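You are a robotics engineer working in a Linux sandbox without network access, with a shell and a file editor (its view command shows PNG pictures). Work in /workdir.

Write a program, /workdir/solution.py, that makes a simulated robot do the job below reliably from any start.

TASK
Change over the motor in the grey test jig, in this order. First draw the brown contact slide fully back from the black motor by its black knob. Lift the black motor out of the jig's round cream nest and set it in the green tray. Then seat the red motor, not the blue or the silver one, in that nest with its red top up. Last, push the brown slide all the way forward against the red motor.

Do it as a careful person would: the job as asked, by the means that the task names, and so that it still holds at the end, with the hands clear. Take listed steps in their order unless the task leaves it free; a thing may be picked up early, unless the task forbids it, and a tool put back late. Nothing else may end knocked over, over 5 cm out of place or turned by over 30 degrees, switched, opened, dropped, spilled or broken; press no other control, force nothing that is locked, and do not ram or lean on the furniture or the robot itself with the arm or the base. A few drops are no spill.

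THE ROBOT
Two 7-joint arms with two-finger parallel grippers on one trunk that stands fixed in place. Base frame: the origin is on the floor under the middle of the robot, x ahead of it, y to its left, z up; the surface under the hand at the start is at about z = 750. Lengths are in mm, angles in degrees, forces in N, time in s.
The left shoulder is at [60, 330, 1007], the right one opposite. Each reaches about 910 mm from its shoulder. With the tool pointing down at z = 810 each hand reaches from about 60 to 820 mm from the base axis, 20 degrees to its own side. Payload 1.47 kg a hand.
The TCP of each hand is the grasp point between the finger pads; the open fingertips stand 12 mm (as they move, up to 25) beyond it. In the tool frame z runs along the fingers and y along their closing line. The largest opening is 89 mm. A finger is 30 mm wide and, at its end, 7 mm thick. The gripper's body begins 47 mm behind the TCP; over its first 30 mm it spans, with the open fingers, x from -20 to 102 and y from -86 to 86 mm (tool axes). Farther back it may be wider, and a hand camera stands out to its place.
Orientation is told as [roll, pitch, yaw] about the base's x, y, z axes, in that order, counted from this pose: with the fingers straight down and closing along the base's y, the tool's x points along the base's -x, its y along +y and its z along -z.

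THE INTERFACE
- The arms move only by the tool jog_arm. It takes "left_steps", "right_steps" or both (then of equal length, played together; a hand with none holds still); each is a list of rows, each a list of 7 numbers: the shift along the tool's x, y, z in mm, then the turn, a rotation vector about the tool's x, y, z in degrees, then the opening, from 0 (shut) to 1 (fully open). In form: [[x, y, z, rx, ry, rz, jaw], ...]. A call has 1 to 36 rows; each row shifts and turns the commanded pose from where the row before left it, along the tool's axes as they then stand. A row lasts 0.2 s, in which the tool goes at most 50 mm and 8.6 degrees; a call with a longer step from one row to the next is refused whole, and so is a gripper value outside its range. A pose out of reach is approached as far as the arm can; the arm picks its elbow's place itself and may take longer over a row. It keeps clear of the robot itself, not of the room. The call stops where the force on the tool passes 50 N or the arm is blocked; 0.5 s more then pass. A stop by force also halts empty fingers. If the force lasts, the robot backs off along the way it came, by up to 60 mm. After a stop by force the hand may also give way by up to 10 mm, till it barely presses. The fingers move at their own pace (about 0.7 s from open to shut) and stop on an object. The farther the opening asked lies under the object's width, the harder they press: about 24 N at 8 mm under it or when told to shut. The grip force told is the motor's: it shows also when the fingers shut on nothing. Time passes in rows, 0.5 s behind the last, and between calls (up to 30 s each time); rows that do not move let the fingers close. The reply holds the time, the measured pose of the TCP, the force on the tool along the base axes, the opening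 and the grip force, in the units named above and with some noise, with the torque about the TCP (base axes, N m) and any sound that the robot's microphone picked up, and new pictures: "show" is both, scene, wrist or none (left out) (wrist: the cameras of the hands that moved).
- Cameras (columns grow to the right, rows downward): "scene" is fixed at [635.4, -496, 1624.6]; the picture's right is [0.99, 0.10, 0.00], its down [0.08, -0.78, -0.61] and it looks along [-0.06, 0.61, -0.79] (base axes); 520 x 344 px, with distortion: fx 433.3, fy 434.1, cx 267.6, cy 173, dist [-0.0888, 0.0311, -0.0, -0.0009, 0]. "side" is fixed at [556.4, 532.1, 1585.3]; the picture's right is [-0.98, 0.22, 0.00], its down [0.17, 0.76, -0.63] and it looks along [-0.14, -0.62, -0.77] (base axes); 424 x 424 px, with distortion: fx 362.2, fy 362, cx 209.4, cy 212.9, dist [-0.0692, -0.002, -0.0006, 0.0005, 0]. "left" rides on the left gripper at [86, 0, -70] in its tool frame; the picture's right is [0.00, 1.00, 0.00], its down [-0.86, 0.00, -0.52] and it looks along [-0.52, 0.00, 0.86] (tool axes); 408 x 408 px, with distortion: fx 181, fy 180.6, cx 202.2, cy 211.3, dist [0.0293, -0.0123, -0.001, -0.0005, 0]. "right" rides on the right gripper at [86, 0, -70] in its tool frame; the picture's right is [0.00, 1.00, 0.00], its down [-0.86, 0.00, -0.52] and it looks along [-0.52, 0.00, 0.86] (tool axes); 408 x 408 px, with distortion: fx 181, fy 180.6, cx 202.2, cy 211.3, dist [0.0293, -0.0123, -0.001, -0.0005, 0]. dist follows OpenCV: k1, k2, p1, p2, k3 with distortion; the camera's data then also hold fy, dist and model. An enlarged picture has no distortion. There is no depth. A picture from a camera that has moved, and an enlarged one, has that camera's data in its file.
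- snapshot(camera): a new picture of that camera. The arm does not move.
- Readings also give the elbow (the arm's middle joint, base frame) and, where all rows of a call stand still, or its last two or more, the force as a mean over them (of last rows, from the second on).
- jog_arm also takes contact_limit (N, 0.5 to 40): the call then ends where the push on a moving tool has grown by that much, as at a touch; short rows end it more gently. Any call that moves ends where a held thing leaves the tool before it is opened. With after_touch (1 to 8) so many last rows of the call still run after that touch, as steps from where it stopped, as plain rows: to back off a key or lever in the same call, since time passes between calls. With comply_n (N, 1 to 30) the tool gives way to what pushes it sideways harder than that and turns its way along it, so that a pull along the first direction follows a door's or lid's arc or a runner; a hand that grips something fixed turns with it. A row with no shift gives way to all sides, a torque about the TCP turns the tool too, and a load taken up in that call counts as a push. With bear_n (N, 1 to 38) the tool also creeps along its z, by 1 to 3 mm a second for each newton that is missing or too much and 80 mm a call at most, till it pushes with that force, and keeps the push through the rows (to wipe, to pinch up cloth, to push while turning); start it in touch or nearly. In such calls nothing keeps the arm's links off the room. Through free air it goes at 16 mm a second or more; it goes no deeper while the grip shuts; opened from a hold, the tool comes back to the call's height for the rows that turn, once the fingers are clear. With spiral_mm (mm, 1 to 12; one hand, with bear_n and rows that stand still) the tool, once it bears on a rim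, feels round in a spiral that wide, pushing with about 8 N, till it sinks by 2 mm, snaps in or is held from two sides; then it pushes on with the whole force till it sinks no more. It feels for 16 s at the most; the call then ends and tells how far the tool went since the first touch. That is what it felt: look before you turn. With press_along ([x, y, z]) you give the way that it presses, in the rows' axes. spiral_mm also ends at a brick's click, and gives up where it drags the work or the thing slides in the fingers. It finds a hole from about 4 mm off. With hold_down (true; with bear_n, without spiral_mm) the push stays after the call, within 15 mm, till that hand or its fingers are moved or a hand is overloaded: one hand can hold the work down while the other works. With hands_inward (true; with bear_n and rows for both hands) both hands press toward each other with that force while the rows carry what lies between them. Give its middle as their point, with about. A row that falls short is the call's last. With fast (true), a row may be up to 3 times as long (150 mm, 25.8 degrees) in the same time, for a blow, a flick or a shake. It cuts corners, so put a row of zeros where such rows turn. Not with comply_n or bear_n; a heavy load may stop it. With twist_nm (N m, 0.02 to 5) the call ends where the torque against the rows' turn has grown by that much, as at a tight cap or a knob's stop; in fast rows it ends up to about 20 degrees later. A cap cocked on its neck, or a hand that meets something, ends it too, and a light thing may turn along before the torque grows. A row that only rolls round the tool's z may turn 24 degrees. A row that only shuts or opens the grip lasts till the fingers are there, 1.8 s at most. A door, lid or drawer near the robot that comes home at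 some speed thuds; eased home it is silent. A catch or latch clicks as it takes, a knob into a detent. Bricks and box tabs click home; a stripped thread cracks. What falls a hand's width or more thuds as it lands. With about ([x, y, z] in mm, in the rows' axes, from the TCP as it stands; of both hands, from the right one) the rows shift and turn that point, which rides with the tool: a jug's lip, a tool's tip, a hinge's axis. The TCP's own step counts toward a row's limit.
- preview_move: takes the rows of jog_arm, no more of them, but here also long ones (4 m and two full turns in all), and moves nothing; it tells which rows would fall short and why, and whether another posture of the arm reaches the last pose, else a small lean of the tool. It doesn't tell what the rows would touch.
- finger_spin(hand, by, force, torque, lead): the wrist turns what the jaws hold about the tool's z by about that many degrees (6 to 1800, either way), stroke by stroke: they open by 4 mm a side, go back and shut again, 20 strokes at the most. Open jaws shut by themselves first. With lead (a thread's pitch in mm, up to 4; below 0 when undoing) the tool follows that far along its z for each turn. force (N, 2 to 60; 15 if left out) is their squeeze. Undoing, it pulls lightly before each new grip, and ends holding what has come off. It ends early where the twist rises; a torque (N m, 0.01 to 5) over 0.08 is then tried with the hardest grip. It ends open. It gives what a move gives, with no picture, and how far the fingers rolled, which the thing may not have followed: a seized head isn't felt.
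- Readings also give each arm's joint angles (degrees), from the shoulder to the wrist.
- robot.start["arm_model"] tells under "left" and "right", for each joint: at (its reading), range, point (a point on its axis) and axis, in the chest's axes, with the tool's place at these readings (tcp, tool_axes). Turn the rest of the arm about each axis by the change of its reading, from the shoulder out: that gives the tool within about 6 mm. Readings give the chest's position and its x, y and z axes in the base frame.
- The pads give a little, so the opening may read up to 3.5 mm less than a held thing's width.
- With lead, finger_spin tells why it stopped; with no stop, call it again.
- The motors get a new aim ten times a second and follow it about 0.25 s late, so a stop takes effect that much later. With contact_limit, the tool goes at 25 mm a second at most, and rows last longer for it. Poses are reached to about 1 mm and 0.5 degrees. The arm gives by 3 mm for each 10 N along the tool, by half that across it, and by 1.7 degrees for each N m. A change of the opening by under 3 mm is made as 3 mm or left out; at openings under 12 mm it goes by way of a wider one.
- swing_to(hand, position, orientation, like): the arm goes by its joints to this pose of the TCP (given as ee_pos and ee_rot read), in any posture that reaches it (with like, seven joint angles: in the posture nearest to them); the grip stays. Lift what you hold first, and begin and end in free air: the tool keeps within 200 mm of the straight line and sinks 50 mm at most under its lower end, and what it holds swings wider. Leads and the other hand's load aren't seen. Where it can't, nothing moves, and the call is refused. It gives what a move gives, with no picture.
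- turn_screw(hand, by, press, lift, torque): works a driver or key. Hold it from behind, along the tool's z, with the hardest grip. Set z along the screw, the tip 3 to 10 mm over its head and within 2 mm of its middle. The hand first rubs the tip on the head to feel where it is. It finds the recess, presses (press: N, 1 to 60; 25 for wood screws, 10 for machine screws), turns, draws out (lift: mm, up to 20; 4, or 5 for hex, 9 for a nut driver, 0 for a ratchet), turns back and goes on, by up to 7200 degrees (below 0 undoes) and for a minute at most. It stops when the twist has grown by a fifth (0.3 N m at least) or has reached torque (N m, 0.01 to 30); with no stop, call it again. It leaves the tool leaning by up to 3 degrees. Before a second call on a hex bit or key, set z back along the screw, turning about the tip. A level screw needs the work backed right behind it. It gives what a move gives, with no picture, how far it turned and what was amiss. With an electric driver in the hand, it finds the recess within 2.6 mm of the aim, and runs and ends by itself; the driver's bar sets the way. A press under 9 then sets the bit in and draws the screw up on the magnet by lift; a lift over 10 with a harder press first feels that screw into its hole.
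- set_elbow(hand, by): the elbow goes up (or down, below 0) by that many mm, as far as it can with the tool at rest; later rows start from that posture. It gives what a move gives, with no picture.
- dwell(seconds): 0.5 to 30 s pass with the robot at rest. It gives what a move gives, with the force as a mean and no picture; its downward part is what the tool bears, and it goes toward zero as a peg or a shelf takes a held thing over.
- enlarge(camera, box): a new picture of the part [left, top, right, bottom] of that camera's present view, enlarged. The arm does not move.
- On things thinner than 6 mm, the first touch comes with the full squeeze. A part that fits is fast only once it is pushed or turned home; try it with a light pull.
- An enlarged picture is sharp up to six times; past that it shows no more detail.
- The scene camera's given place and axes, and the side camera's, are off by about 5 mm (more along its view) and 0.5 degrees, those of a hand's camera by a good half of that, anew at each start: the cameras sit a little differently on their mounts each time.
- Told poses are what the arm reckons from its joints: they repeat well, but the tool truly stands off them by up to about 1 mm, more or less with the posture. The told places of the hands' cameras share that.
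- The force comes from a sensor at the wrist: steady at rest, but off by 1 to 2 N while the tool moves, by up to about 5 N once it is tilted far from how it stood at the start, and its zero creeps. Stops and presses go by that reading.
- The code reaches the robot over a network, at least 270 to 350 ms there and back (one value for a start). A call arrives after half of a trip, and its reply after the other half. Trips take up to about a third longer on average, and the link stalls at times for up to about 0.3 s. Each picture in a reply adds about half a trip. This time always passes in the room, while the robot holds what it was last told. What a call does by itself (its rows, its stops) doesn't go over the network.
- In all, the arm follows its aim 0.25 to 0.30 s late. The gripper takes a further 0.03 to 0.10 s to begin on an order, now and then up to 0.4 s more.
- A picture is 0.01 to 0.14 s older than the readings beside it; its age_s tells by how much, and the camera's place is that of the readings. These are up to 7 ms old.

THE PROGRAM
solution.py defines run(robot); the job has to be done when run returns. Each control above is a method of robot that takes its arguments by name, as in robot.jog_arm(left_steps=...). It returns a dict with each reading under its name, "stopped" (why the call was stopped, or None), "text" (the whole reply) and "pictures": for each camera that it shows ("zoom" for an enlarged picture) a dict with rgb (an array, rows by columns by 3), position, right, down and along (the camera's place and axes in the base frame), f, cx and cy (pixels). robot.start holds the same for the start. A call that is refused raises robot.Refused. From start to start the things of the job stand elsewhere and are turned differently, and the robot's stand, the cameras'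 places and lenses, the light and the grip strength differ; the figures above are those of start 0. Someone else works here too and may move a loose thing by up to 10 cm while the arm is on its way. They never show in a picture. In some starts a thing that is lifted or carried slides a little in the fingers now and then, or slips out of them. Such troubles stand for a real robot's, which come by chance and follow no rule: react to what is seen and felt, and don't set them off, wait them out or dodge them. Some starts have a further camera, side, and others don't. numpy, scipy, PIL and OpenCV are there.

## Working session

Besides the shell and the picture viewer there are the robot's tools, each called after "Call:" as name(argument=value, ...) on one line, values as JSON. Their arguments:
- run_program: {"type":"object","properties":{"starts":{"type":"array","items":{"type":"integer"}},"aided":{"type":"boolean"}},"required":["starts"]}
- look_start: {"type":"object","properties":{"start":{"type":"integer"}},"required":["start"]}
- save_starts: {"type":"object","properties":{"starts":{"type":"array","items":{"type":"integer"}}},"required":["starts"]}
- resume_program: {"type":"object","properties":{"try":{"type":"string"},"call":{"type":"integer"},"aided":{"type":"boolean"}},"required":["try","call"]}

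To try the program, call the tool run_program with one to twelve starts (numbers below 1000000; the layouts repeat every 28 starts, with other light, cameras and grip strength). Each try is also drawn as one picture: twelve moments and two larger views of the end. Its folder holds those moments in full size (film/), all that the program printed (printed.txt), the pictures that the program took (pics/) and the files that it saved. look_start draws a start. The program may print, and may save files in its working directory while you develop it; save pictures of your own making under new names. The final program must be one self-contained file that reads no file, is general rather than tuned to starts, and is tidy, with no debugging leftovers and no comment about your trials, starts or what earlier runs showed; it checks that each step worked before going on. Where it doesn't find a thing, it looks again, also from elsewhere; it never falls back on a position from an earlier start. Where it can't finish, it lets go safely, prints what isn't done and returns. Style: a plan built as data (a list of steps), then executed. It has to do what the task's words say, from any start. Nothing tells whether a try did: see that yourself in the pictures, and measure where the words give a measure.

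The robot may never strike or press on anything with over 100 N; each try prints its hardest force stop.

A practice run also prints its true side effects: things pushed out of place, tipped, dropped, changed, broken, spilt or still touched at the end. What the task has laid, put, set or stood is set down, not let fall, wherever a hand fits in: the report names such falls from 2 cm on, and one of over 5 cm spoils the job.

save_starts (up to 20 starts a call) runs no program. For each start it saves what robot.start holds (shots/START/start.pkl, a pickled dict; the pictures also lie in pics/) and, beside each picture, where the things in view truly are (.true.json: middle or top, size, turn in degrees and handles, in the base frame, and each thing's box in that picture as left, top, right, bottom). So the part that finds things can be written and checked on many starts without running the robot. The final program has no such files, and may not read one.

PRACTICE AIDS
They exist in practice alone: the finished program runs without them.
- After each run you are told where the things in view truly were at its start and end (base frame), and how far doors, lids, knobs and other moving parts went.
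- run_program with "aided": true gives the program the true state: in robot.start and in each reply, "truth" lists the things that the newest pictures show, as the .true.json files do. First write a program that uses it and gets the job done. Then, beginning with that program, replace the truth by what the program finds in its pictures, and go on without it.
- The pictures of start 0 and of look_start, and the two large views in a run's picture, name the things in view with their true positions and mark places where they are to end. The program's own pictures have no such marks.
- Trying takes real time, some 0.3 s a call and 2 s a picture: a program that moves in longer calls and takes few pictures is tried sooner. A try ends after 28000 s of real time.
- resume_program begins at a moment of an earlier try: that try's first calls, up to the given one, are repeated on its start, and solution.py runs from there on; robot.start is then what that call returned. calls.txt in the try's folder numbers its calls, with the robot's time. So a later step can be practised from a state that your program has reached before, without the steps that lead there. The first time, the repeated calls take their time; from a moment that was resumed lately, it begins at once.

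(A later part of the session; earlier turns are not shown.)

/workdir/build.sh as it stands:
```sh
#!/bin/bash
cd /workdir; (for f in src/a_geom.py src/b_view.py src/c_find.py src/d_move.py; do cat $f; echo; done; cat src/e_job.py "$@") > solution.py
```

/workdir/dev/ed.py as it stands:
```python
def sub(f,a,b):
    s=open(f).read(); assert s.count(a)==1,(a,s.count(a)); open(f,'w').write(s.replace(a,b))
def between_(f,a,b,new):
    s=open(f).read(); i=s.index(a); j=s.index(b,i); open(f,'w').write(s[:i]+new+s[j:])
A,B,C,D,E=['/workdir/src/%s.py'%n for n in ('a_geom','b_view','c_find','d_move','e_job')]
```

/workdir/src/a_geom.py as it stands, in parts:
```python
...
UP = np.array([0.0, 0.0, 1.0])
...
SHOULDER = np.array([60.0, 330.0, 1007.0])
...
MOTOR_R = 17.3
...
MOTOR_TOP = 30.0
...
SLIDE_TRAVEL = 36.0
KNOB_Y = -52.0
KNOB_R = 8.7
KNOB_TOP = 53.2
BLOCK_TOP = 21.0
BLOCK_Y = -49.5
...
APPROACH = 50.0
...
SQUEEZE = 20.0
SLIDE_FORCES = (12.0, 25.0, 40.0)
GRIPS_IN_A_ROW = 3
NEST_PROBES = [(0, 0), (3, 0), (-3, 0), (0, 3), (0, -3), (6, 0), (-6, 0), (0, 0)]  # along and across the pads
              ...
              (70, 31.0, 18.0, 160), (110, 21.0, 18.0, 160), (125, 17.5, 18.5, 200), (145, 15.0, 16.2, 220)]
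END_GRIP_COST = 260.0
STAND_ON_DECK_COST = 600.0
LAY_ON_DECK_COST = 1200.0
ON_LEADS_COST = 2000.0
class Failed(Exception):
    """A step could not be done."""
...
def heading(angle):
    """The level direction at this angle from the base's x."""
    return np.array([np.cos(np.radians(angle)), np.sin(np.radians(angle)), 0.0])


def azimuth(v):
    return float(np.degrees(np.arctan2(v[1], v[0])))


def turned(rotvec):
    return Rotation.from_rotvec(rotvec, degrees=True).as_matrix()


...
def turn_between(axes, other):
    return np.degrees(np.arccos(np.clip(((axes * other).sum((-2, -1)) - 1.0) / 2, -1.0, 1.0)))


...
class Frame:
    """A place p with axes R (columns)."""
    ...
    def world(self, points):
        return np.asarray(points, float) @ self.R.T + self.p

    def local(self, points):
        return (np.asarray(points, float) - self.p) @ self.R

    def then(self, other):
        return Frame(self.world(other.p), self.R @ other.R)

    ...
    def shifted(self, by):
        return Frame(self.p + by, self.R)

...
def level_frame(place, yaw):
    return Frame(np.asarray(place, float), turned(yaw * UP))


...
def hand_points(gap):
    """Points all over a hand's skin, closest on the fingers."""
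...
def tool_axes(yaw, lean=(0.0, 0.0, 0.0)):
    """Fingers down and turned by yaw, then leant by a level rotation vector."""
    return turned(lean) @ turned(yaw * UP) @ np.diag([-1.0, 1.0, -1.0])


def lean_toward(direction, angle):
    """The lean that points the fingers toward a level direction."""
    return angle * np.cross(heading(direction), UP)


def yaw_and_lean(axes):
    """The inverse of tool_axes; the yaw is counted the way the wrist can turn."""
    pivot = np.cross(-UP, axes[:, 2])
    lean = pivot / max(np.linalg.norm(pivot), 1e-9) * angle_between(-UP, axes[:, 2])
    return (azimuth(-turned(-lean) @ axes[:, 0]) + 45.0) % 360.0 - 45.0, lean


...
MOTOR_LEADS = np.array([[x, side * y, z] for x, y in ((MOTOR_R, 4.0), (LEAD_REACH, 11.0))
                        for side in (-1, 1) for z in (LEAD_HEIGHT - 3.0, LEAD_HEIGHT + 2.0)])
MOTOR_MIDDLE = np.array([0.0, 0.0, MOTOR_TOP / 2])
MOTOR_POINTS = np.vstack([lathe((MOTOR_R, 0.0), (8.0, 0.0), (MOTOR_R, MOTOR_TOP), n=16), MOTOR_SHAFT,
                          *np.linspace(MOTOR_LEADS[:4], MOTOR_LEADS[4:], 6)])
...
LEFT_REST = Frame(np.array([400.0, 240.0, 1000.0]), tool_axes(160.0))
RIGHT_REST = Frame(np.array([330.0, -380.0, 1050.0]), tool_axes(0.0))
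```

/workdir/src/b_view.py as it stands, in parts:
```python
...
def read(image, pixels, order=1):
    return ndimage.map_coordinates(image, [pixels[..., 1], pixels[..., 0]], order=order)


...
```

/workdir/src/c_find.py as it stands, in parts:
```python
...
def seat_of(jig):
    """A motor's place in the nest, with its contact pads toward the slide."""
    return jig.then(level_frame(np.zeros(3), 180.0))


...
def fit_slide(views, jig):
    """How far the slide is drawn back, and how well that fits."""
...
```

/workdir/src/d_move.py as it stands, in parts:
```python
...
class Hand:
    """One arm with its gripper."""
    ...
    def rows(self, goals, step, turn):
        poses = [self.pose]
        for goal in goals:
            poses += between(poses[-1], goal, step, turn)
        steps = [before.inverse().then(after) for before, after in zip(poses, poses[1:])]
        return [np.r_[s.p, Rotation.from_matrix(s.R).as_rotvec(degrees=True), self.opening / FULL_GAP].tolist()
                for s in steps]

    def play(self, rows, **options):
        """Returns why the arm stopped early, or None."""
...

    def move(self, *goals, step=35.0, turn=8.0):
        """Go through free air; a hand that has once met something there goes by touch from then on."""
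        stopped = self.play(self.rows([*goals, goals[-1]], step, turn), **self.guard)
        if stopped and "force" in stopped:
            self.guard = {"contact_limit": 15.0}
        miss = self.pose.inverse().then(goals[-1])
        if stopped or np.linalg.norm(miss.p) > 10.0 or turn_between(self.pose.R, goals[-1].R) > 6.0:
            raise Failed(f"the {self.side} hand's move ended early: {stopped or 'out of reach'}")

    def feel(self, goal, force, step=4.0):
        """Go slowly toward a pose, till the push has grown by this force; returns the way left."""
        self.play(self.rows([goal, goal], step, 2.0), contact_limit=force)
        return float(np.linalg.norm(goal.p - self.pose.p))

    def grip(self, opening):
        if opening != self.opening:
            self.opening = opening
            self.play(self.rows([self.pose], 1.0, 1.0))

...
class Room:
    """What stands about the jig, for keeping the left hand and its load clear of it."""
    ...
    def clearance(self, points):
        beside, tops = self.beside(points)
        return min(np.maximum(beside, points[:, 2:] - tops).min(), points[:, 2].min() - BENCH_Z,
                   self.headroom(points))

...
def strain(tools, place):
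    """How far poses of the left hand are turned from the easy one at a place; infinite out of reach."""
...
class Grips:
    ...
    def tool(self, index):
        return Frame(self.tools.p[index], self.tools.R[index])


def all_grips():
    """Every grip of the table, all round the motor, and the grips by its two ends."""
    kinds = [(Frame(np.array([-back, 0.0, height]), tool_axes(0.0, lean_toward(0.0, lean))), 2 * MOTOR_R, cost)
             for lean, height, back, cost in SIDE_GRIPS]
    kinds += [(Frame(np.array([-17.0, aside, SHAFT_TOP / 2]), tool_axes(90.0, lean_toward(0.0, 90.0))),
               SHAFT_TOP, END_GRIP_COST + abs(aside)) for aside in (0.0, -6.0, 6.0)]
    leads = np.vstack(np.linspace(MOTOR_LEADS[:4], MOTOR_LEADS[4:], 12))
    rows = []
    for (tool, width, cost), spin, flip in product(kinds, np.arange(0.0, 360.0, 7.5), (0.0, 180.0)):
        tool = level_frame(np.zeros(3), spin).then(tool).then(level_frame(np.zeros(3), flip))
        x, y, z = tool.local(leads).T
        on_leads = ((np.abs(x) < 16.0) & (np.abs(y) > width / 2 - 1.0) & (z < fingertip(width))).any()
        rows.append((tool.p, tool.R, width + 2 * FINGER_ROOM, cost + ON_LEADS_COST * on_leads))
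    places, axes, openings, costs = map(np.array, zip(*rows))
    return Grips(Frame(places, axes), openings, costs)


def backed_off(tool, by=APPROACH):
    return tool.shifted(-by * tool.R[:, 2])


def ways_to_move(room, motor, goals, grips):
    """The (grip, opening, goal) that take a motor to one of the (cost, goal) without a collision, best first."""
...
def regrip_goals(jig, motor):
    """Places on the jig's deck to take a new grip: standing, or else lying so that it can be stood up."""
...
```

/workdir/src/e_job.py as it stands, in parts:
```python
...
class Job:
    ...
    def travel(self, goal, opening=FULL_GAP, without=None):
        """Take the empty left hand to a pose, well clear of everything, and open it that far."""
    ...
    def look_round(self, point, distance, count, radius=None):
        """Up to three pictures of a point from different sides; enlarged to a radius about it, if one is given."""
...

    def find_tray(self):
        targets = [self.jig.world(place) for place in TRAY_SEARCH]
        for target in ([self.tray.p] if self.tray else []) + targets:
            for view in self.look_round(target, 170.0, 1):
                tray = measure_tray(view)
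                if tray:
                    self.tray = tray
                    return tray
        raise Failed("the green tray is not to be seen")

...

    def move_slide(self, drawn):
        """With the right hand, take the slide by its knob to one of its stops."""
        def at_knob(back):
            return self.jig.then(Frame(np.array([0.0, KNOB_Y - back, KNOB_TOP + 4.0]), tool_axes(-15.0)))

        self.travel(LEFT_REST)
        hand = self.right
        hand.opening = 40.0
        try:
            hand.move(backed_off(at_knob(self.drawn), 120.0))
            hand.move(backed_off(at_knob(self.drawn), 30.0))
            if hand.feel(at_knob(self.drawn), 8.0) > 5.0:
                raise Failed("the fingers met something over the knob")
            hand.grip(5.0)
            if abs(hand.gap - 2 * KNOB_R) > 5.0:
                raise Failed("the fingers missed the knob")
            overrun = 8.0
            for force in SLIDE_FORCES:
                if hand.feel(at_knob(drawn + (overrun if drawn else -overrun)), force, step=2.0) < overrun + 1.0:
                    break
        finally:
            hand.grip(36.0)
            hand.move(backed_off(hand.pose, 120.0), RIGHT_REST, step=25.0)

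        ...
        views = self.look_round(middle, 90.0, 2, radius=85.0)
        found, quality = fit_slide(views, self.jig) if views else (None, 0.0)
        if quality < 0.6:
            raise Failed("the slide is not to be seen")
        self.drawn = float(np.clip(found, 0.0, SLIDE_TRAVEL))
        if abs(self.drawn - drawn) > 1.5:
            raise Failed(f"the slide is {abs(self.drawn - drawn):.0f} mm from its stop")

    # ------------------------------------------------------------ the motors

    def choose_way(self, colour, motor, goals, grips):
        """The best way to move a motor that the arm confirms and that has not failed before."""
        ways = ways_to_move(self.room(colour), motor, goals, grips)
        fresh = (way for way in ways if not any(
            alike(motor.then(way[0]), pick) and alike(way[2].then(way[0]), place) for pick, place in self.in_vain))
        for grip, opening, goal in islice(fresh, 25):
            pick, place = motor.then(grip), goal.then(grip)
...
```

```bash
cd /workdir/runs/013_start427 && grep -n "" trace.txt | cut -c1-260 | sed -n '1,14p;38,90p'; tail -32 calls.txt | cut -c1-260
```

```text
1:k01 fit_jig
2:fit_jig (.. <[564.8  23.5 797. ] z>0/0.0 x>-4>) -> (<[565.9  21.  796.6] z>0/0.0 x>0> 0.95) 
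3:grip (.. 88.90) -> None at <[544.1  23.3 896.6] z>-40/140.2 x>-40> gap 88.9 F [-0.1, -0.6, -0.2] t 15.3
4:grip (.. 88.90) -> None at <[399.1 240.7 999.7] z>-20/179.8 x>-20> gap 88.9 F [0.2, -0.1, -0.2] t 19.7
5:feel (.. <[566.  -31.  853.8] z>0/180.0 x>165> 8.00) -> 0.84 at <[566.3 -31.7 854.2] z>-15/179.6 x>165> gap 39.9 F [0.3, 0.2, 0.1] t 27.8
6:grip (.. 5.00) -> None at <[566.  -33.4 854.1] z>-49/179.6 x>165> gap 17.5 F [-2.1, -2.9, 1.4] t 29.3
7:feel (.. <[566.1 -75.  853.8] z>0/180.0 x>165> 12.00) -> 5.62 at <[566.  -69.4 854.2] z>4/179.7 x>166> gap 17.5 F [0.7, 6.1, -0.2] t 34.6
8:grip (.. 36.00) -> None at <[566.  -69.4 854.3] z>4/179.7 x>166> gap 36.0 F [0.3, 0.1, 0.1] t 36.3
9:grip (.. 88.90) -> None at <[399.1 240.7 999.7] z>-20/179.8 x>-20> gap 88.9 F [0.2, -0.1, -0.2] t 19.7
10:grip (.. 88.90) -> None at <[535.  -23.2 897.7] z>-36/154.0 x>-4> gap 88.9 F [-0.2, -0.1, -0.1] t 45.2
11:grip (.. 88.90) -> None at <[535.  -23.2 897.7] z>-36/154.0 x>-4> gap 88.9 F [-0.2, -0.1, -0.1] t 45.2
12:grip (.. 88.90) -> None at <[534.7 -22.9 898.4] z>-37/153.7 x>-70> gap 88.9 F [0.2, -0.3, 0.2] t 49.2
13:k02 fit_slide
14:fit_slide (.. <[565.9  21.  796.6] z>0/0.0 x>0>) -> (36.33 0.96) 
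38:measure_tray (..) -> <[845.1 183.5 750. ] z>0/0.0 x>90> 
39:feel (.. <[831.6 179.  780.7] z>-15/140.0 x>-15> 4.00) -> 12.02 at <[832.6 178.6 792.7] z>-15/140.3 x>-14> gap 34.3 F [0.3, -0.1, 0.3] t 96.5
40:grip (.. 49.60) -> None at <[832.6 178.6 792.6] z>-15/140.3 x>-14> gap 49.7 F [0.0, -0.1, 0.0] t 97.8
41:grip (.. 49.60) -> None at <[800.9 186.8 830.7] z>-15/140.0 x>-15> gap 49.7 F [-0.1, -0.6, -0.3] t 100.1
42:grip (.. 88.90) -> None at <[789.1 186.8 824.5] z>-11/138.0 x>42> gap 88.5 F [0.3, -0.1, 0.2] t 104.8
43:grip (.. 88.90) -> None at <[789.1 186.8 824.5] z>-11/138.0 x>42> gap 88.5 F [0.3, -0.1, 0.2] t 104.8
44:grip (.. 88.90) -> None at <[789.2 186.9 824.8] z>-11/138.1 x>-31> gap 88.5 F [0.1, -0.4, -0.3] t 108.8
45:grip (.. 88.90) -> None at <[789.2 186.9 824.8] z>-11/138.1 x>-31> gap 88.5 F [0.1, -0.4, -0.3] t 108.8
46:grip (.. 88.90) -> None at <[789.2 186.5 824.9] z>-11/138.0 x>-101> gap 88.5 F [-0.1, -0.3, 0.0] t 113.3
47:k06 measure_motor
48:measure_motor (.. .. [838.2 177.2 769. ] black) -> <[839.4 177.6 754.5] z>-120/0.3 x>-161> 
49:grip (.. 88.90) -> None at <[789.2 186.5 824.9] z>-11/138.0 x>-101> gap 88.5 F [-0.1, -0.3, 0.0] t 113.3
50:grip (.. 88.90) -> None at <[726.4 198.8 876. ] z>-11/137.8 x>-11> gap 88.5 F [0.3, -0.4, 0.1] t 118.5
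51:k07 measure_tray
52:measure_tray (..) -> <[838.2 178.2 750. ] z>0/0.0 x>90> 
53:grip (.. 88.90) -> None at <[726.4 198.8 876. ] z>-11/137.8 x>-11> gap 88.5 F [0.3, -0.4, 0.1] t 118.5
54:grip (.. 88.90) -> None at <[475.2 190.9 934.9] z>102/179.9 x>12> gap 88.5 F [0.1, -0.4, -0.1] t 122.3
55:grip (.. 88.90) -> None at <[475.2 190.9 934.9] z>102/179.9 x>12> gap 88.5 F [0.1, -0.4, -0.1] t 122.3
56:grip (.. 88.90) -> None at <[475.6 190.6 934.6] z>177/179.9 x>-48> gap 88.5 F [0.0, 0.2, 0.0] t 126.3
57:k08 spot_motors
58:grip (.. 88.90) -> None at <[475.6 190.6 934.6] z>177/179.9 x>-48> gap 88.5 F [0.0, 0.2, 0.0] t 126.3
59:grip (.. 88.90) -> None at <[437.8 183.7 844.8] z>159/179.9 x>-111> gap 88.5 F [0.4, -0.1, 0.5] t 130.5
60:grip (.. 88.90) -> None at <[437.8 183.7 844.8] z>159/179.9 x>-111> gap 88.5 F [0.4, -0.1, 0.5] t 130.5
61:grip (.. 88.90) -> None at <[438.2 183.2 844.8] z>24/179.9 x>-21> gap 88.5 F [0.3, 0.1, -0.1] t 135.6
62:grip (.. 88.90) -> None at <[438.2 183.2 844.8] z>24/179.9 x>-21> gap 88.5 F [0.3, 0.1, -0.1] t 135.6
63:grip (.. 88.90) -> None at <[438.4 183.  844.9] z>-21/179.9 x>69> gap 88.5 F [0.1, -0.1, 0.1] t 140.6
64:k09 measure_motor
65:measure_motor (.. .. [437.9 183.2 770. ] red) -> <[434.9 183.  753.1] z>139/0.9 x>176> 
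66:can_reach (.. <[434.7 183.1 838.1] z>-41/180.0 x>-27> <[434.7 183.1 788.1] z>-41/180.0 x>-27> <[565.9  21.  861.6] z>0/180.0 x>-22> <[565.9  21.  826.6] z>0/180.0 x>-22> <[565.9  21.  881.6] z>0/180.0 x>-22>) -> True at <[438.4 183.  844.9] z>-21/179.9 x>69
67:choose_way (.. red <[434.7 183.1 753.1] z>139/0.0 x>176> .. ..) -> (<[ 0.  0. 35.] z>0/180.0 x>158> 49.60 <[565.9  21.  796.6] z>0/0.0 x>-180>) 
68:> pick_up (.. red <[434.7 183.1 753.1] z>139/0.0 x>176> <[ 0.  0. 35.] z>0/180.0 x>158> 49.60)
69:grip (.. 49.60) -> None at <[438.4 182.9 844.9] z>-21/179.9 x>69> gap 49.7 F [0.0, -0.1, 0.0] t 145.2
70:grip (.. 49.60) -> None at <[434.9 183.1 838.3] z>153/179.8 x>-27> gap 49.7 F [0.3, 0.2, 0.0] t 149.9
71:feel (.. <[434.7 183.1 788.1] z>-41/180.0 x>-27> 6.00) -> 0.65 at <[434.5 183.3 787.5] z>-72/179.4 x>-27> gap 49.7 F [0.4, 0.1, 0.4] t 154.2
72:grip (.. 20.00) -> None at <[434.5 183.1 787.7] z>-72/179.4 x>-27> gap 34.6 F [0.1, -0.3, 0.5] t 155.7
73:pick_up  -> <[-0.1  0.  34.6] z>0/180.0 x>158> 
74:> carry (.. red <[-0.1  0.  34.6] z>0/180.0 x>158> <[565.9  21.  796.6] z>0/0.0 x>-180>)
75:carry  -> None 
76:feel (.. <[565.9  21.  821.2] z>0/180.0 x>-22> 4.00) -> 9.93 at <[567.   20.7 831.1] z>0/180.0 x>-23> gap 34.6 F [-0.1, 0.8, 0.3] t 166.9
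77:grip (.. 49.60) -> None at <[566.9  20.7 831.1] z>0/180.0 x>-23> gap 50.0 F [-0.3, 0.6, 0.3] t 168.3
78:grip (.. 49.60) -> None at <[566.3  20.6 880.9] z>0/180.0 x>-23> gap 50.0 F [0.1, -0.3, -0.1] t 170.5
79:grip (.. 88.90) -> None at <[545.2  33.3 882.4] z>-30/161.4 x>59> gap 88.9 F [-0.1, 0.2, 0.4] t 176.8
80:grip (.. 88.90) -> None at <[545.2  33.3 882.4] z>-30/161.4 x>59> gap 88.9 F [-0.1, 0.2, 0.4] t 176.8
81:grip (.. 88.90) -> None at <[545.1  33.4 882.5] z>-32/161.4 x>-31> gap 88.9 F [0.0, -0.2, 0.0] t 181.8
82:grip (.. 88.90) -> None at <[545.1  33.4 882.5] z>-32/161.4 x>-31> gap 88.9 F [0.0, -0.2, 0.0] t 181.8
83:grip (.. 88.90) -> None at <[545.2  33.1 883.3] z>-32/161.6 x>-121> gap 88.9 F [-0.1, 0.0, 0.3] t 186.9
84:k10 measure_motor
85:measure_motor (.. .. [565.9  21.  811.6] red) -> <[568.7  19.2 796.1] z>146/5.0 x>177> 
86:grip (.. 88.90) -> None at <[545.2  33.1 883.3] z>-32/161.6 x>-121> gap 88.9 F [-0.1, 0.0, 0.3] t 186.9
87:grip (.. 88.90) -> None at <[401.  240.1 999.4] z>-137/179.8 x>-20> gap 88.9 F [0.2, 0.2, 0.4] t 192.4
88:feel (.. <[566.1 -67.  853.8] z>0/180.0 x>165> 8.00) -> 1.30 at <[565.9 -66.3 854.9] z>19/179.6 x>165> gap 39.9 F [0.0, 0.5, 0.1] t 200.3
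89:grip (.. 5.00) -> None at <[565.6 -66.4 854.8] z>4/179.7 x>165> gap 17.5 F [-0.8, -0.1, 0.5] t 201.8
90:feel (.. <[566.  -23.  853.8] z>0/180.0 x>165> 12.00) -> 10.21 at <[565.9 -33.2 854.4] z>-79/179.6 x>165> gap 17.5 F [-0.1, 0.0, 0.0] t 207.2
77 181.8 s jog_arm
78 182.2 s enlarge
79 186.9 s jog_arm
80 187.2 s enlarge
81 192.4 s jog_arm
82 195.9 s jog_arm
83 197.6 s jog_arm
84 200.3 s jog_arm
85 201.8 s jog_arm
86 207.2 s jog_arm
87 209.5 s jog_arm
88 211.8 s jog_arm
89 213.9 s jog_arm
90 219.6 s jog_arm
91 221.3 s jog_arm
92 224.8 s jog_arm
93 226.5 s jog_arm
94 228.6 s jog_arm
95 229.7 s jog_arm
96 235.0 s jog_arm
97 236.8 s jog_arm
98 240.3 s jog_arm
99 241.9 s jog_arm
100 244.1 s jog_arm
101 245.4 s jog_arm
102 250.7 s jog_arm
103 254.3 s jog_arm
104 254.6 s enlarge
105 258.3 s jog_arm
106 258.7 s enlarge
107 262.7 s jog_arm
108 264.0 s jog_arm
```

View /workdir/runs/013_start427/film.png

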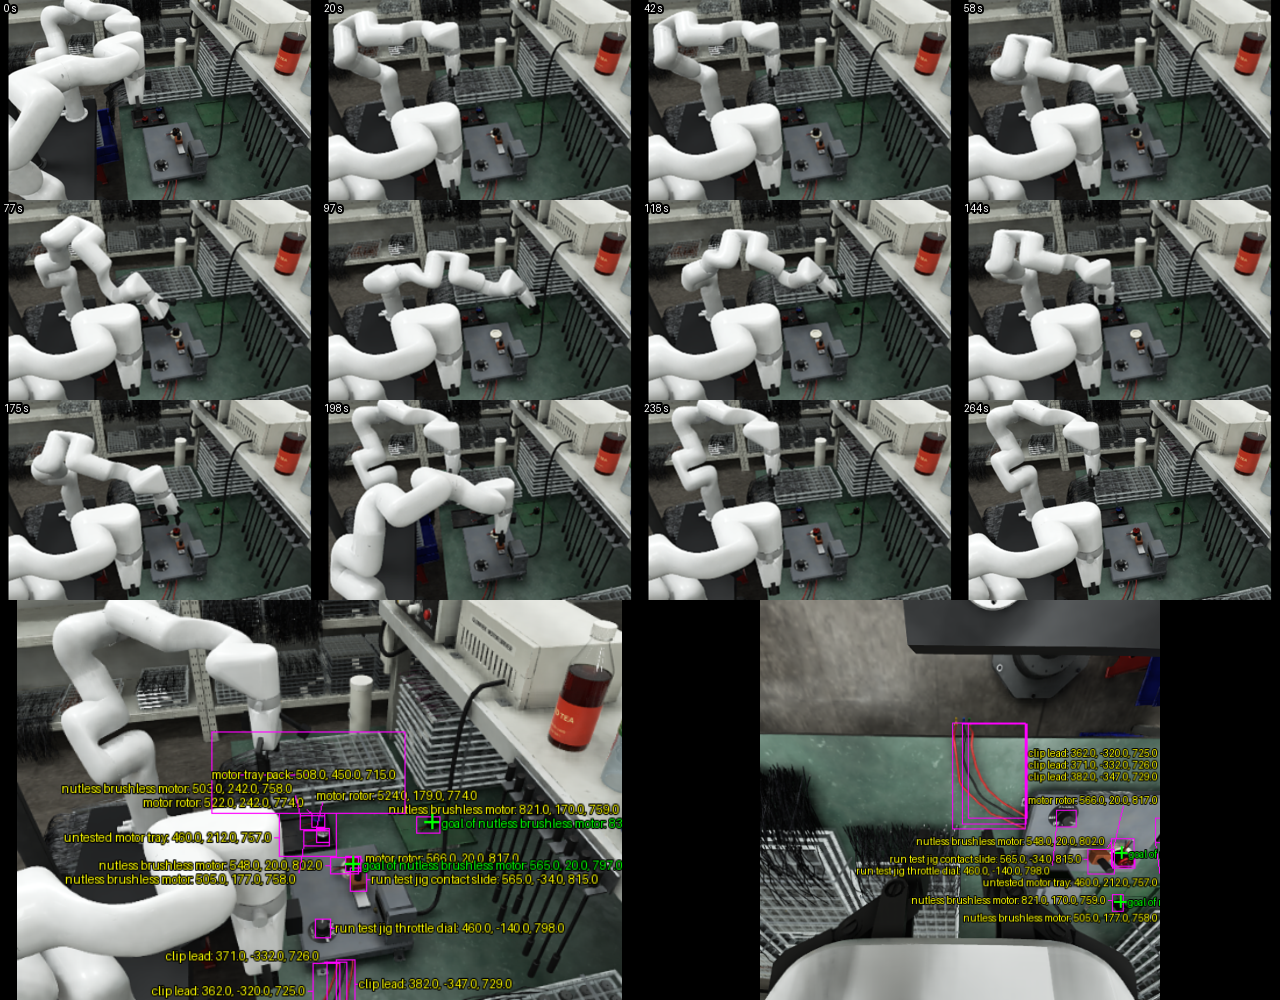

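```bash
cd /workdir/runs/013_start427 && grep -n "" trace.txt | cut -c1-330 | sed -n '88,120p'; cd ..; for d in 013_start426 013_start437 013_start421 013_start440; do echo $d; grep -E "^feel.*(12|25|40)\.00\)" $d/trace.txt | cut -c1-200; done; grep -n "STOP" 013_*/trace.txt | cut -c1-200 | head
```

```text
88:feel (.. <[566.1 -67.  853.8] z>0/180.0 x>165> 8.00) -> 1.30 at <[565.9 -66.3 854.9] z>19/179.6 x>165> gap 39.9 F [0.0, 0.5, 0.1] t 200.3
89:grip (.. 5.00) -> None at <[565.6 -66.4 854.8] z>4/179.7 x>165> gap 17.5 F [-0.8, -0.1, 0.5] t 201.8
90:feel (.. <[566.  -23.  853.8] z>0/180.0 x>165> 12.00) -> 10.21 at <[565.9 -33.2 854.4] z>-79/179.6 x>165> gap 17.5 F [-0.1, 0.0, 0.0] t 207.2
91:feel (.. <[566.  -23.  853.8] z>0/180.0 x>165> 25.00) -> 10.21 at <[566.1 -33.2 854.3] z>-131/179.6 x>165> gap 17.5 F [-7.6, -14.8, 6.3] t 209.5
92:feel (.. <[566.  -23.  853.8] z>0/180.0 x>165> 40.00) -> 9.91 at <[566.3 -32.9 854.2] z>-124/179.1 x>165> gap 17.5 F [-14.0, -28.2, 10.9] t 211.8
93:grip (.. 36.00) -> None at <[566.3 -33.1 854.3] z>-124/179.1 x>165> gap 36.4 F [0.4, 0.7, 0.3] t 213.9
94:grip (.. 88.90) -> None at <[401.  240.1 999.4] z>-137/179.8 x>-20> gap 88.9 F [0.2, 0.2, 0.4] t 192.4
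95:grip (.. 88.90) -> None at <[ 399.3  240.6 1000.1] z>-137/179.8 x>-20> gap 88.9 F [0.2, 0.4, -0.2] t 221.3
96:feel (.. <[566.1 -67.  853.8] z>0/180.0 x>165> 8.00) -> 19.60 at <[566.6 -66.2 873.4] z>61/179.6 x>165> gap 40.2 F [0.2, -0.1, 2.4] t 228.6
97:grip (.. 36.00) -> None at <[566.6 -66.9 874.2] z>61/179.6 x>165> gap 36.4 F [-0.6, 0.0, 2.9] t 229.7
98:grip (.. 88.90) -> None at <[ 399.3  240.6 1000.1] z>-137/179.8 x>-20> gap 88.9 F [0.2, 0.4, -0.2] t 221.3
99:grip (.. 88.90) -> None at <[ 400.2  240.3 1000.4] z>-155/179.9 x>-20> gap 88.9 F [0.0, 0.6, -0.2] t 236.8
100:feel (.. <[566.1 -67.  853.8] z>0/180.0 x>165> 8.00) -> 19.61 at <[566.9 -66.1 873.4] z>66/179.4 x>165> gap 40.9 F [-0.6, -0.1, 1.9] t 244.1
101:grip (.. 36.00) -> None at <[566.7 -66.2 874.6] z>49/179.6 x>165> gap 35.7 F [-0.8, 0.6, 3.8] t 245.4
102:grip (.. 88.90) -> None at <[ 400.2  240.3 1000.4] z>-155/179.9 x>-20> gap 88.9 F [0.0, 0.6, -0.2] t 236.8
103:grip (.. 88.90) -> None at <[536.1  -7.3 900.1] z>-35/155.9 x>-3> gap 88.9 F [0.2, 0.0, 0.0] t 254.3
104:grip (.. 88.90) -> None at <[536.1  -7.3 900.1] z>-35/155.9 x>-3> gap 88.9 F [0.2, 0.0, 0.0] t 254.3
105:grip (.. 88.90) -> None at <[536.4  -8.1 899.8] z>-35/156.1 x>-68> gap 88.9 F [-0.1, -0.1, 0.3] t 258.3
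106:k11 fit_slide
107:fit_slide (.. <[565.9  21.  796.6] z>0/0.0 x>0>) -> (4.05 0.96) 
108:grip (.. 88.90) -> None at <[536.4  -8.1 899.8] z>-35/156.1 x>-68> gap 88.9 F [-0.1, -0.1, 0.3] t 258.3
109:grip (.. 88.90) -> None at <[399.3 240.7 999.7] z>-65/179.9 x>-20> gap 88.9 F [0.0, 0.1, 0.0] t 262.7
013_start426
feel (.. <[564.9 -76.6 853.5] z>0/180.0 x>165> 12.00) -> 8.22 at <[565.4 -68.4 854.1] z>121/179.7 x>166> gap 17.6 F [0.7, 1.8, 0.0] t 34.8
feel (.. <[564.5 -24.6 853.5] z>0/180.0 x>165> 12.00) -> 7.32 at <[564.6 -31.9 853.1] z>-131/179.8 x>166> gap 17.6 F [0.8, -1.2, 0.6] t 205.7
013_start437
feel (.. <[515.5 -76.  853.8] z>0/180.0 x>165> 12.00) -> 8.02 at <[514.7 -68.  854.1] z>121/179.7 x>166> gap 17.6 F [1.2, 10.3, -0.4] t 34.0
feel (.. <[515.2 -24.  853.8] z>0/180.0 x>165> 12.00) -> 8.03 at <[515.2 -32.  854. ] z>-105/179.7 x>165> gap 17.6 F [-1.6, -2.3, 0.9] t 202.2
013_start421
feel (.. <[ 565.  -125.5  854. ] z>0/180.0 x>165> 12.00) -> 7.02 at <[ 564.7 -118.5  853.8] z>56/179.7 x>165> gap 17.5 F [0.9, 0.9, 0.1] t 33.9
feel (.. <[565.2 -73.5 854. ] z>0/180.0 x>165> 12.00) -> 8.70 at <[565.5 -82.2 854.4] z>-105/179.4 x>165> gap 17.5 F [-0.8, -1.2, 0.0] t 203.7
013_start440
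feel (.. <[ 615.2 -126.3  853.5] z>0/180.0 x>165> 12.00) -> 8.02 at <[ 615.9 -118.3  853.4] z>30/179.7 x>165> gap 17.6 F [4.7, 10.5, -0.2] t 34.6
feel (.. <[615.4 -74.3 853.5] z>0/180.0 x>165> 12.00) -> 7.52 at <[615.2 -81.8 853.1] z>-94/179.5 x>165> gap 17.6 F [-4.7, -9.7, 1.7] t 201.3
013_start431/trace.txt:75:STOP left stopped in row 11 (left hand): the held thing left the tool; the commanded pose is now the measured one <[551.6  48.9 829.6] z>121/179.8 x>-32> [44.8, 28.5, -17.0, 
013_start431/trace.txt:95:STOP left stopped in row 12 (left hand): the held thing left the tool; the commanded pose is now the measured one <[593.6 -10.2 857.2] z>34/148.9 x>50> [80.8, 45.6, -50.5, 96
013_start443/trace.txt:36:STOP left stopped in row 7 (left hand): the held thing left the tool; the commanded pose is now the measured one <[641.8 -31.4 844.3] z>-34/139.9 x>-34> [46.4, 35.9, -9.8, 10
```

```bash
cd /workdir && cat > dev/t3.py <<'EOF'

def run(robot):
    h=Hand(robot,'right'); h.opening=5.0
    def show(t): print(t,h.pose.p.round(1),np.round(yaw_and_lean(h.pose.R)[0],2),yaw_and_lean(h.pose.R)[1].round(2))
    show('start'); h.grip(36.0); show('opened')
    print(h.play(h.rows([backed_off(h.pose,120.0),RIGHT_REST,RIGHT_REST],25.,8.))); show('rest')
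    print(h.play(h.rows([RIGHT_REST,RIGHT_REST],25.,8.))); show('again')
EOF
./build.sh dev/t3.py
```

```text
(no output)
```

Call:
resume_program(try="013_start427", call=88)

```text
start 427: the program ran to its end; ended at 221 s after 3 calls; force stops 0; side effects: none; picture: runs/014_start427/film.png
truly, at the start (base frame, mm): run test jig contact slide middle [565.0, -30.0, 815.0], slid to 36.0 (shut 0.0, open 36.0); nutless brushless motor middle [546.0, 20.0, 802.0], turned -90.0 degrees; tested motor tray top [835.0, 175.0, 754.0], turned 0.0 degrees; nutless brushless motor middle [416.0, 185.0, 758.0], turned -96.0 degrees; run test jig nest top [565.0, 20.0, 797.0], turned -90.0 degrees; motor rotor middle [435.0, 183.0, 774.0], turned to 0.0 degrees (shut 0.0, open 360.0); motor rotor middle [522.0, 242.0, 774.0], turned to 0.0 degrees (shut 0.0, open 360.0); untested motor tray middle [460.0, 212.0, 757.0], turned -90.0 degrees; motor rotor middle [524.0, 179.0, 774.0], turned to 0.0 degrees (shut 0.0, open 360.0); nutless brushless motor middle [503.0, 242.0, 758.0], turned -91.0 degrees; nutless brushless motor middle [505.0, 177.0, 758.0], turned -85.0 degrees; run test jig throttle dial middle [460.0, -140.0, 798.0], turned to 0.0 degrees (shut 0.0, open 150.0); motor rotor middle [565.0, 20.0, 817.0], turned to 0.0 degrees (shut 0.0, open 360.0); motor tray pack middle [508.0, 450.0, 715.0], turned -90.0 degrees; spare test lead middle [767.0, -210.0, 1117.0], turned -90.0 degrees; spare test lead middle [767.0, -240.0, 1107.0], turned -90.0 degrees
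truly, at the end (base frame, mm): run test jig contact slide middle [565.0, -30.0, 815.0], slid to 36.0 (shut 0.0, open 36.0); nutless brushless motor middle [821.0, 170.0, 759.0], turned -72.0 degrees; tested motor tray top [835.0, 175.0, 754.0], turned 0.0 degrees; nutless brushless motor middle [548.0, 20.0, 802.0], turned -92.0 degrees; run test jig nest top [565.0, 20.0, 797.0], turned -90.0 degrees; untested motor tray middle [460.0, 212.0, 757.0], turned -90.0 degrees; motor rotor middle [522.0, 242.0, 774.0], turned to 0.0 degrees (shut 0.0, open 360.0); motor rotor middle [524.0, 179.0, 774.0], turned to 0.0 degrees (shut 0.0, open 360.0); nutless brushless motor middle [503.0, 242.0, 758.0], turned -91.0 degrees; nutless brushless motor middle [505.0, 177.0, 758.0], turned -85.0 degrees; clip lead middle [382.0, -347.0, 729.0]; clip lead middle [371.0, -332.0, 726.0]; motor tray pack middle [508.0, 450.0, 715.0], turned -90.0 degrees; motor rotor middle [566.0, 20.0, 817.0], turned to 0.5 degrees (shut 0.0, open 360.0); clip lead middle [362.0, -320.0, 725.0]; run test jig throttle dial middle [460.0, -140.0, 798.0], turned to 0.0 degrees (shut 0.0, open 150.0)
truly, parts that move: run test jig contact slide slides from 0 (shut) to 36 (open) mm: 36 at the start, -0 to 36 on the way, 36 at the end; motor rotor turns from 0 (shut) to 360 (open) degrees: 0 at the start, 0 to 0 on the way, 0 at the end; motor rotor turns from 0 (shut) to 360 (open) degrees: 0 at the start, 0 to 0 on the way, 0 at the end; motor rotor turns from 0 (shut) to 360 (open) degrees: 0 at the start, 0 to 0 on the way, 0 at the end; run test jig throttle dial turns from 0 (shut) to 150 (open) degrees: 0 at the start, 0 to 0 on the way, 0 at the end; motor rotor turns from 0 (shut) to 360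 (open) degrees: 0 at the start, 0 to 0 on the way, 0 at the end; motor rotor turns from 0 (shut) to 360 (open) degrees: -0 at the start, -0 to -0 on the way, -0 at the end; motor rotor turns from 0 (shut) to 360 (open) degrees: 0 at the start, 0 to 0 on the way, 0 at the end
start [566.3 -33.  854.4] -15.4 [-0.79  0.53  0.  ]
opened [566.3 -33.2 854.5] -15.4 [-0.79  0.53  0.  ]
None
rest [ 332.3 -368.8 1035.2] 1.11 [ 1.72 -0.87  0.  ]
None
again [ 330.6 -380.9 1050. ] -0.1 [ 0.2  0.1 -0. ]
```

```bash
cd /workdir && cat > /tmp/e2.py <<'EOF'
exec(open('dev/ed.py').read())
between_(D,"    def move(self, *goals","    def feel(",'''    def move(self, *goals, step=35.0, turn=8.0):
        """Go through free air, and take out any miss at the end.

        A hand that has once met something there goes by touch from then on.
        """
        end = goals[-1]
        for way, slack in ((goals, 4.0), ([end], 10.0)):
            stopped = self.play(self.rows([*way, end], step, turn), **self.guard)
            if stopped and "force" in stopped:
                self.guard = {"contact_limit": 15.0}
            if stopped:
                raise Failed(f"a move ended early: {stopped}")
            if np.linalg.norm(end.p - self.pose.p) < slack and turn_between(self.pose.R, end.R) < 0.6 * slack:
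                return
        raise Failed(f"the {self.side} hand did not get where it was sent")

''')
between_(E,"    def move_slide(self","    # ------------------------------------------------------------ the motors",'''    def work_knob(self, drawn):
        """Grip the knob with the right hand and take it to a stop, pushing no harder than it takes."""
        def at_knob(back):
            return self.jig.then(Frame(np.array([0.0, KNOB_Y - back, KNOB_TOP + 4.0]), tool_axes(-15.0)))

        hand = self.right
        hand.opening = KNOB_OPENING
        hand.move(backed_off(at_knob(self.drawn), 120.0))
        hand.move(backed_off(at_knob(self.drawn), 30.0))
        if hand.feel(at_knob(self.drawn), 8.0) > 5.0:
            raise Failed("the fingers met something over the knob")
        hand.grip(KNOB_SQUEEZE)
        if abs(hand.gap - 2 * KNOB_R) > 5.0:
            raise Failed("the fingers missed the knob")
        beyond = at_knob(drawn + (OVERRUN if drawn else -OVERRUN))
        for force, slack in SLIDE_PUSHES:
            if hand.feel(beyond, force, step=2.0) < OVERRUN + slack:
                break
        self.drawn = KNOB_Y - self.jig.local(hand.pose.p)[1]

    def move_slide(self, drawn):
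        """Move the slide, and look where it has got to, whatever came of it."""
        self.travel(LEFT_REST)
        try:
            self.work_knob(drawn)
        finally:
            self.right.grip(KNOB_OPENING)
            self.right.move(self.right.pose.shifted(APPROACH * UP), step=15.0)
            self.right.move(self.right.pose.shifted(70.0 * UP), RIGHT_REST)
            self.find_slide()

    def check_slide(self, drawn):
        if abs(self.drawn - drawn) > 1.5:
            raise Failed(f"the slide is {abs(self.drawn - drawn):.0f} mm from its stop")

''')
sub(E,"    def find_tray(self):",'''    def find_slide(self):
        views = self.look_round(self.jig.world([0.0, BLOCK_Y - self.drawn / 2, BLOCK_TOP]), 90.0, 2, radius=85.0)
        found, quality = fit_slide(views, self.jig) if views else (None, 0.0)
        if quality < 0.6:
            raise Failed("the slide is not to be seen")
        self.drawn = float(np.clip(found, 0.0, SLIDE_TRAVEL))

    def find_tray(self):''')
sub(A,"SLIDE_FORCES = (12.0, 25.0, 40.0)\n",'''KNOB_OPENING = 38.0
KNOB_SQUEEZE = 5.0
OVERRUN = 8.0
SLIDE_PUSHES = [(12.0, 1.0), (25.0, 3.5), (40.0, 0.0)]  # a force, and how near the stop it has to get
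''')
EOF
python /tmp/e2.py; python dev/tr.py 013_start431 013_start443; grep -h "^fit_slide\|^fit_jig" runs/013*/trace.txt | sed 's/.*->//' | tr '\n' ' '
```

```text
== 013_start431
k04 M  <[615 -30 796] z>-136/1 x>-179>
  way(0 refused)  (<[5 -4 37] z>142/140 x>142> 49 <[825 -49 754] z>0/0 x>-170>) feel 0.66 gap 34 feel 10.10
k06 M  <[826 -49 753] z>-19/0 x>-169>
k09 M  <[485 132 754] z>143/0 x>176>
  way(0 refused)  (<[0 0 35] z>0/180 x>150> 49 <[615 -30 796] z>0/0 x>180>) feel 0.53 gap 34
  STOP left stopped in row 11 (left hand): the held thing left the tool;  <[551 48 829] z>121/179 x>-32> [44, 28, -17, 103, 10, 49, -9]
k10 M  <[530 67 769] z>80/62 x>177>
  way(0 refused)  (<[4 4 37] z>-135/140 x>-135> 49 <[615 -30 796] z>0/0 x>180>) feel 4.96 gap 36
  STOP left stopped in row 12 (left hand): the held thing left the tool;  <[593 -10 857] z>34/148 x>50> [80, 45, -50, 96, 4, 43, 87]
k11 M  <[588 32 785] z>-110/0 x>-176>
  way(0 refused)  (<[0 0 35] z>0/180 x>150> 49 <[615 -30 796] z>0/0 x>180>) feel 0.92 gap 34 feel 10.59
k12 M  <[618 -32 796] z>142/5 x>177>
== 013_start443
k04 M  <[565 -30 796] z>-25/0 x>-178>
  way(0 refused)  (<[5 -4 37] z>142/140 x>142> 49 <[818 -46 754] z>0/0 x>-172>) feel 0.80 gap 34
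  STOP left stopped in row 7 (left hand): the held thing left the tool;  <[641 -31 844] z>-34/139 x>-34> [46, 35, -9, 103, 63, 1, -55]
k06 M  <[679 -42 766] z>-10/88 x>-102>
  way(0 refused)  (<[10 -13 20] z>128/90 x>38> 55 <[489 -29 801] z>140/90 x>50>) feel 0.37 gap 41 feel 10.80
k08 M  <[489 -29 802] z>140/90 x>51>
  way(0 refused)  (<[13 -5 34] z>158/145 x>-23> 49 <[803 -40 754] z>0/0 x>143>) feel 1.09 gap 35 feel 10.28
k10 M  <[803 -41 754] z>122/1 x>140>
k13 M  <[435 132 754] z>-180/0 x>175>
  way(0 refused)  (<[0 0 35] z>0/180 x>150> 49 <[565 -30 796] z>0/0 x>180>) feel 1.16 gap 35 feel 10.79
k14 M  <[568 -31 796] z>143/5 x>177>
 (<[565.3 -29.5 796.8] z>0/0.0 x>-0> 0.95)   (36.38 0.95)   (0.14 0.93)   (<[565.2 -29.6 797.3] z>0/0.0 x>-0> 0.94)   (36.08 0.94)   (0.04 0.91)   (<[564.2  19.4 796.3] z>0/0.0 x>0> 0.96)   (35.93 0.95)   (-0.23 0.92)   (<[565.9  21.  796.6] z>0/0.0 x>0> 0.95)   (36.33 0.96)   (4.05 0.96)   (<[565.  -30.6 797.1] z>0/0.0 x>-0> 0.94)   (36.36 0.93)   (0.17 0.92)   (<[515.1 -79.9 795.9] z>0/0.0 x>-0> 0.95)   (35.96 0.96)   (-0.06 0.96)   (<[615.4 -30.5 796.5] z>0/0.0 x>-0> 0.94)   (36.33 0.92)   (0.01 0.93)   (<[514.9  20.  796.6] z>0/0.0 x>0> 0.96)   (36.47 0.97)   (0.29 0.94)   (<[615.5 -30.3 796.3] z>0/0.0 x>-0> 0.95)   (36.07 0.92)   (-0.07 0.92)   (<[565.5 -30.2 796.5] z>0/0.0 x>-0> 0.95)   (35.99 0.94)   (0.02 0.92)  
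```

```bash
cd /workdir && cat > dev/p20.py <<'EOF'
exec(open('/workdir/dev/base.py').read())
from multiprocessing import Pool
from collections import Counter
G=all_grips()
def case(i):
    rng=np.random.default_rng(i); n=np.array([rng.choice([515,565,615]),rng.choice([-80,-30,20]),797.]); J=level_frame(n,0)
    room=Room(J,36,[n+[-41,159,-28],n+[-43,222,-28]])
    side=i%2; stand=rng.random()<.25
    for _ in range(999):
        p=J.world([rng.uniform(100,150),rng.uniform(-20,60),-47] if side else [rng.uniform(-140,-50),rng.uniform(105,150),-44])
        if stand: m=level_frame(p,rng.uniform(0,360))
        else:
            ax=heading(rng.uniform(0,360)); roll=rng.uniform(-110,110)
            x=turned(ax*roll)@UP; R=np.c_[x,np.cross(ax,x),ax]; m=Frame(p+MOTOR_R*UP-R@MOTOR_MIDDLE,R)
        if room.clearance(m.world(MOTOR_POINTS)+UP)>0: break
    return side,stand,n,J,room,m
def one(i):
    side,stand,n,J,room,m=case(i)
    w=next(ways_to_move(room,m,[(0,seat_of(J))][side:]+regrip_goals(J,m),G),None)
    if w: return None
    picks=strain(m.then(G.tools),m.p)
    cl=[room.clearance(m.then(G.tool(k)).world(hand_points(G.openings[k]))) for k in np.flatnonzero(picks<np.inf)]
    mid=m.world(MOTOR_MIDDLE); best=(-99,)
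    for yaw,lean,tw in product(range(0,360,15),(0,15,30,45),(-90,-45,0,45,90)):
        if lean==0 and tw: continue
        t=backed_off(Frame(mid,tool_axes(yaw,lean_toward(azimuth(mid-SHOULDER)+tw,lean))),18.)
        if strain(t,mid)<np.inf: best=max(best,(round(room.clearance(t.world(hand_points(58.))),1),yaw,lean,tw))
    return side,stand,n[:2],J.local(mid),round(azimuth(m.R[:,2])),'grips %.1f'%max(cl+[-99]),best
if __name__=='__main__':
    with Pool(2) as p: R=p.map(one,range(120))
    for r in R:
        if r: print(*r)
EOF
OMP_NUM_THREADS=1 timeout 570 python dev/p20.py | sed 's/np.float64//'; cat dev/p17.py | head -20; python - <<'EOF'
import re,glob
for d in sorted(glob.glob('/workdir/runs/013*')):
    L=[l for l in open(d+'/trace.txt') if l.startswith('measure_motor')]
    print(d[-3:],L[-1].strip()[20:])
EOF
```

```text
1 False [565. -30.] [107.2  55.9 -29.7] 112 grips -1.1 ((7.2), 180, 0, 0)
0 False [615.  20.] [-67.8 112.9 -26.7] -46 grips -7.2 ((7.9), 270, 0, 0)
1 False [615.  20.] [117.2 -16.4 -29.7] -154 grips -7.6 ((7.5), 180, 15, 45)
0 False [565. -80.] [-88.3 127.8 -26.7] -157 grips 1.7 ((7.1), 240, 15, -45)
0 False [565. -80.] [-59.6 123.2 -26.7] -114 grips 0.2 ((8.3), 255, 0, 0)
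0 False [565.  20.] [-97.2 120.2 -26.7] -143 grips -1.3 ((9.1), 270, 15, 90)
1 False [615. -80.] [116.6  54.6 -29.7] 38 grips 0.2 ((7.7), 180, 15, 45)
1 False [615.  20.] [110.9  -1.6 -29.7] 177 grips -1.6 ((5.1), 180, 15, 0)
0 False [565. -80.] [-118.1  114.4  -26.7] -56 grips -1.9 ((9.4), 270, 0, 0)
1 False [615. -30.] [121.3  36.5 -29.7] 39 grips 2.2 ((7.4), 180, 15, 45)
0 False [565. -30.] [-69.7 118.  -26.7] -110 grips -1.4 ((4.8), 270, 15, 90)
0 False [565.  20.] [-134.1  119.3  -26.7] -51 grips -1.0 ((14.3), 270, 0, 0)
1 True [615. -30.] [104.4  53.  -32. ] 0 grips 0.2 ((1.8), 180, 15, -45)
0 False [565. -30.] [-79.4 133.2 -26.7] -9 grips 0.7 ((7.1), 225, 15, 0)
1 False [515.  20.] [112.2   6.8 -29.7] 115 grips 2.1 ((11.4), 180, 0, 0)
0 False [565.  20.] [-81.6 117.7 -26.7] 102 grips -1.2 ((5.6), 270, 15, 45)
1 False [615. -80.] [111.6  33.1 -29.7] 64 grips -0.4 ((5.4), 180, 15, 0)
0 False [565. -30.] [-93.3 123.8 -26.7] -109 grips 0.3 ((8.9), 255, 0, 0)
1 False [615.  20.] [123.   14.8 -29.7] -121 grips 4.7 ((7.3), 165, 15, 0)
1 False [565. -30.] [111.3  10.5 -29.7] 148 grips -6.9 ((11.3), 180, 0, 0)
1 False [615. -30.] [125.6  57.8 -29.7] -139 grips -0.7 ((8.9), 195, 15, 45)
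0 False [615.  20.] [-51.7 117.8 -26.7] -133 grips -1.3 ((10.7), 270, 0, 0)
0 False [565. -80.] [-65.9 118.4 -26.7] -113 grips -0.2 ((4.8), 270, 15, 90)
0 False [615.  20.] [-73.8 123.6 -26.7] -128 grips 0.2 ((7.2), 255, 15, 45)
0 False [565.  20.] [-75.9 127.6 -26.7] 86 grips 2.4 ((6.7), 240, 15, 0)
0 False [515. -80.] [-65.6 116.8 -26.7] 113 grips -5.7 ((6.4), 270, 15, 90)
1 False [565.  20.] [106.8  50.5 -29.7] 71 grips 2.5 ((6.8), 180, 0, 0)
exec(open('/workdir/dev/base.py').read())
import re
for d in sorted(sum((glob.glob('runs/'+a) for a in sys.argv[1:]),[])):
    J=np.array(re.search(r'fit_jig .*-> \(<\[(.*?)\]',open(d+'/trace.txt').read())[1].split(),float); o=[]
    for f in sorted(glob.glob(d+'/k*measure_motor*')):
        V,(mid,col),T=loadk(f)
        if np.linalg.norm(mid-J-15*UP)>8: continue
        m=measure_motor(V,mid,col); o.append('%s z%.1f top%.1f t%.1f'%(col,(m.world(MOTOR_MIDDLE)-J)[2]-15,(m.world(28*UP)-J)[2]-28,angle_between(m.R[:,2],UP)))
    print(d[5:],J,' | '.join(o))
421  [565.3 -29.5 811.8] red) -> <[565.8 -29.5 796.8] z>137/0.2 x>-178>
422  [565.2 -29.6 812.3] red) -> <[567.8 -30.6 796.8] z>149/4.8 x>179>
426  [564.2  19.4 811.3] red) -> <[566.9  18.1 795.9] z>150/4.2 x>176>
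427  [565.9  21.  811.6] red) -> <[568.7  19.2 796.1] z>146/5.0 x>177>
429  [565.  -30.6 812.1] red) -> <[568.  -32.6 796.2] z>147/5.4 x>176>
430  [515.1 -79.9 810.9] red) -> <[517.  -82.1 795.9] z>139/5.1 x>-180>
431  [615.4 -30.5 811.5] red) -> <[618.  -32.3 796.4] z>142/5.1 x>177>
437  [514.9  20.  811.6] red) -> <[515.6  19.8 796.7] z>169/2.7 x>-178>
440  [615.5 -30.3 811.3] red) -> <[617.  -32.6 796. ] z>133/4.5 x>-180>
443  [565.5 -30.2 811.5] red) -> <[568.8 -31.9 796.3] z>143/5.7 x>177>
```

```bash
cd /workdir && cat > /tmp/e3.py <<'EOF'
exec(open('dev/ed.py').read())
sub(D,'''    """Every grip of the table, all round the motor, and the grips by its two ends."""
''','''    """All round the motor: the grips across its can, those by its two ends, and askew ones for tight places."""
''')
sub(D,'''    leads = np.vstack(np.linspace(MOTOR_LEADS[:4], MOTOR_LEADS[4:], 12))
''','''    kinds += [(backed_off(Frame(MOTOR_R * UP, tool_axes(roll, lean_toward(0.0, lean))), 17.0),
               np.hypot(2 * MOTOR_R, MOTOR_TOP), ASKEW_GRIP_COST + 200.0 * abs(np.sin(np.radians(2 * roll))))
              for roll, lean in product(range(0, 180, 15), (75.0, 90.0, 105.0))]
    leads = np.vstack(np.linspace(MOTOR_LEADS[:4], MOTOR_LEADS[4:], 12))
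''')
sub(A,"END_GRIP_COST = 260.0\n","END_GRIP_COST = 260.0\nASKEW_GRIP_COST = 700.0\n")
EOF
python /tmp/e3.py; sed -i 's/Pool(4)/Pool(2)/' dev/p19.py; OMP_NUM_THREADS=1 timeout 560 python dev/p19.py -
```

```text
- [((0, False, 'lay'), 29), ((0, False, 'stand'), 18), ((0, True, 'stand'), 13), ((1, False, 'lay'), 35), ((1, False, 'none'), 1), ((1, False, 'stand'), 10), ((1, True, 'none'), 1), ((1, True, 'stand'), 13)] t 3.152665070692698
   1 False 565.0 [107.2  55.9 -29.7] 112
   1 True 615.0 [104.4  53.  -32. ] 0
```

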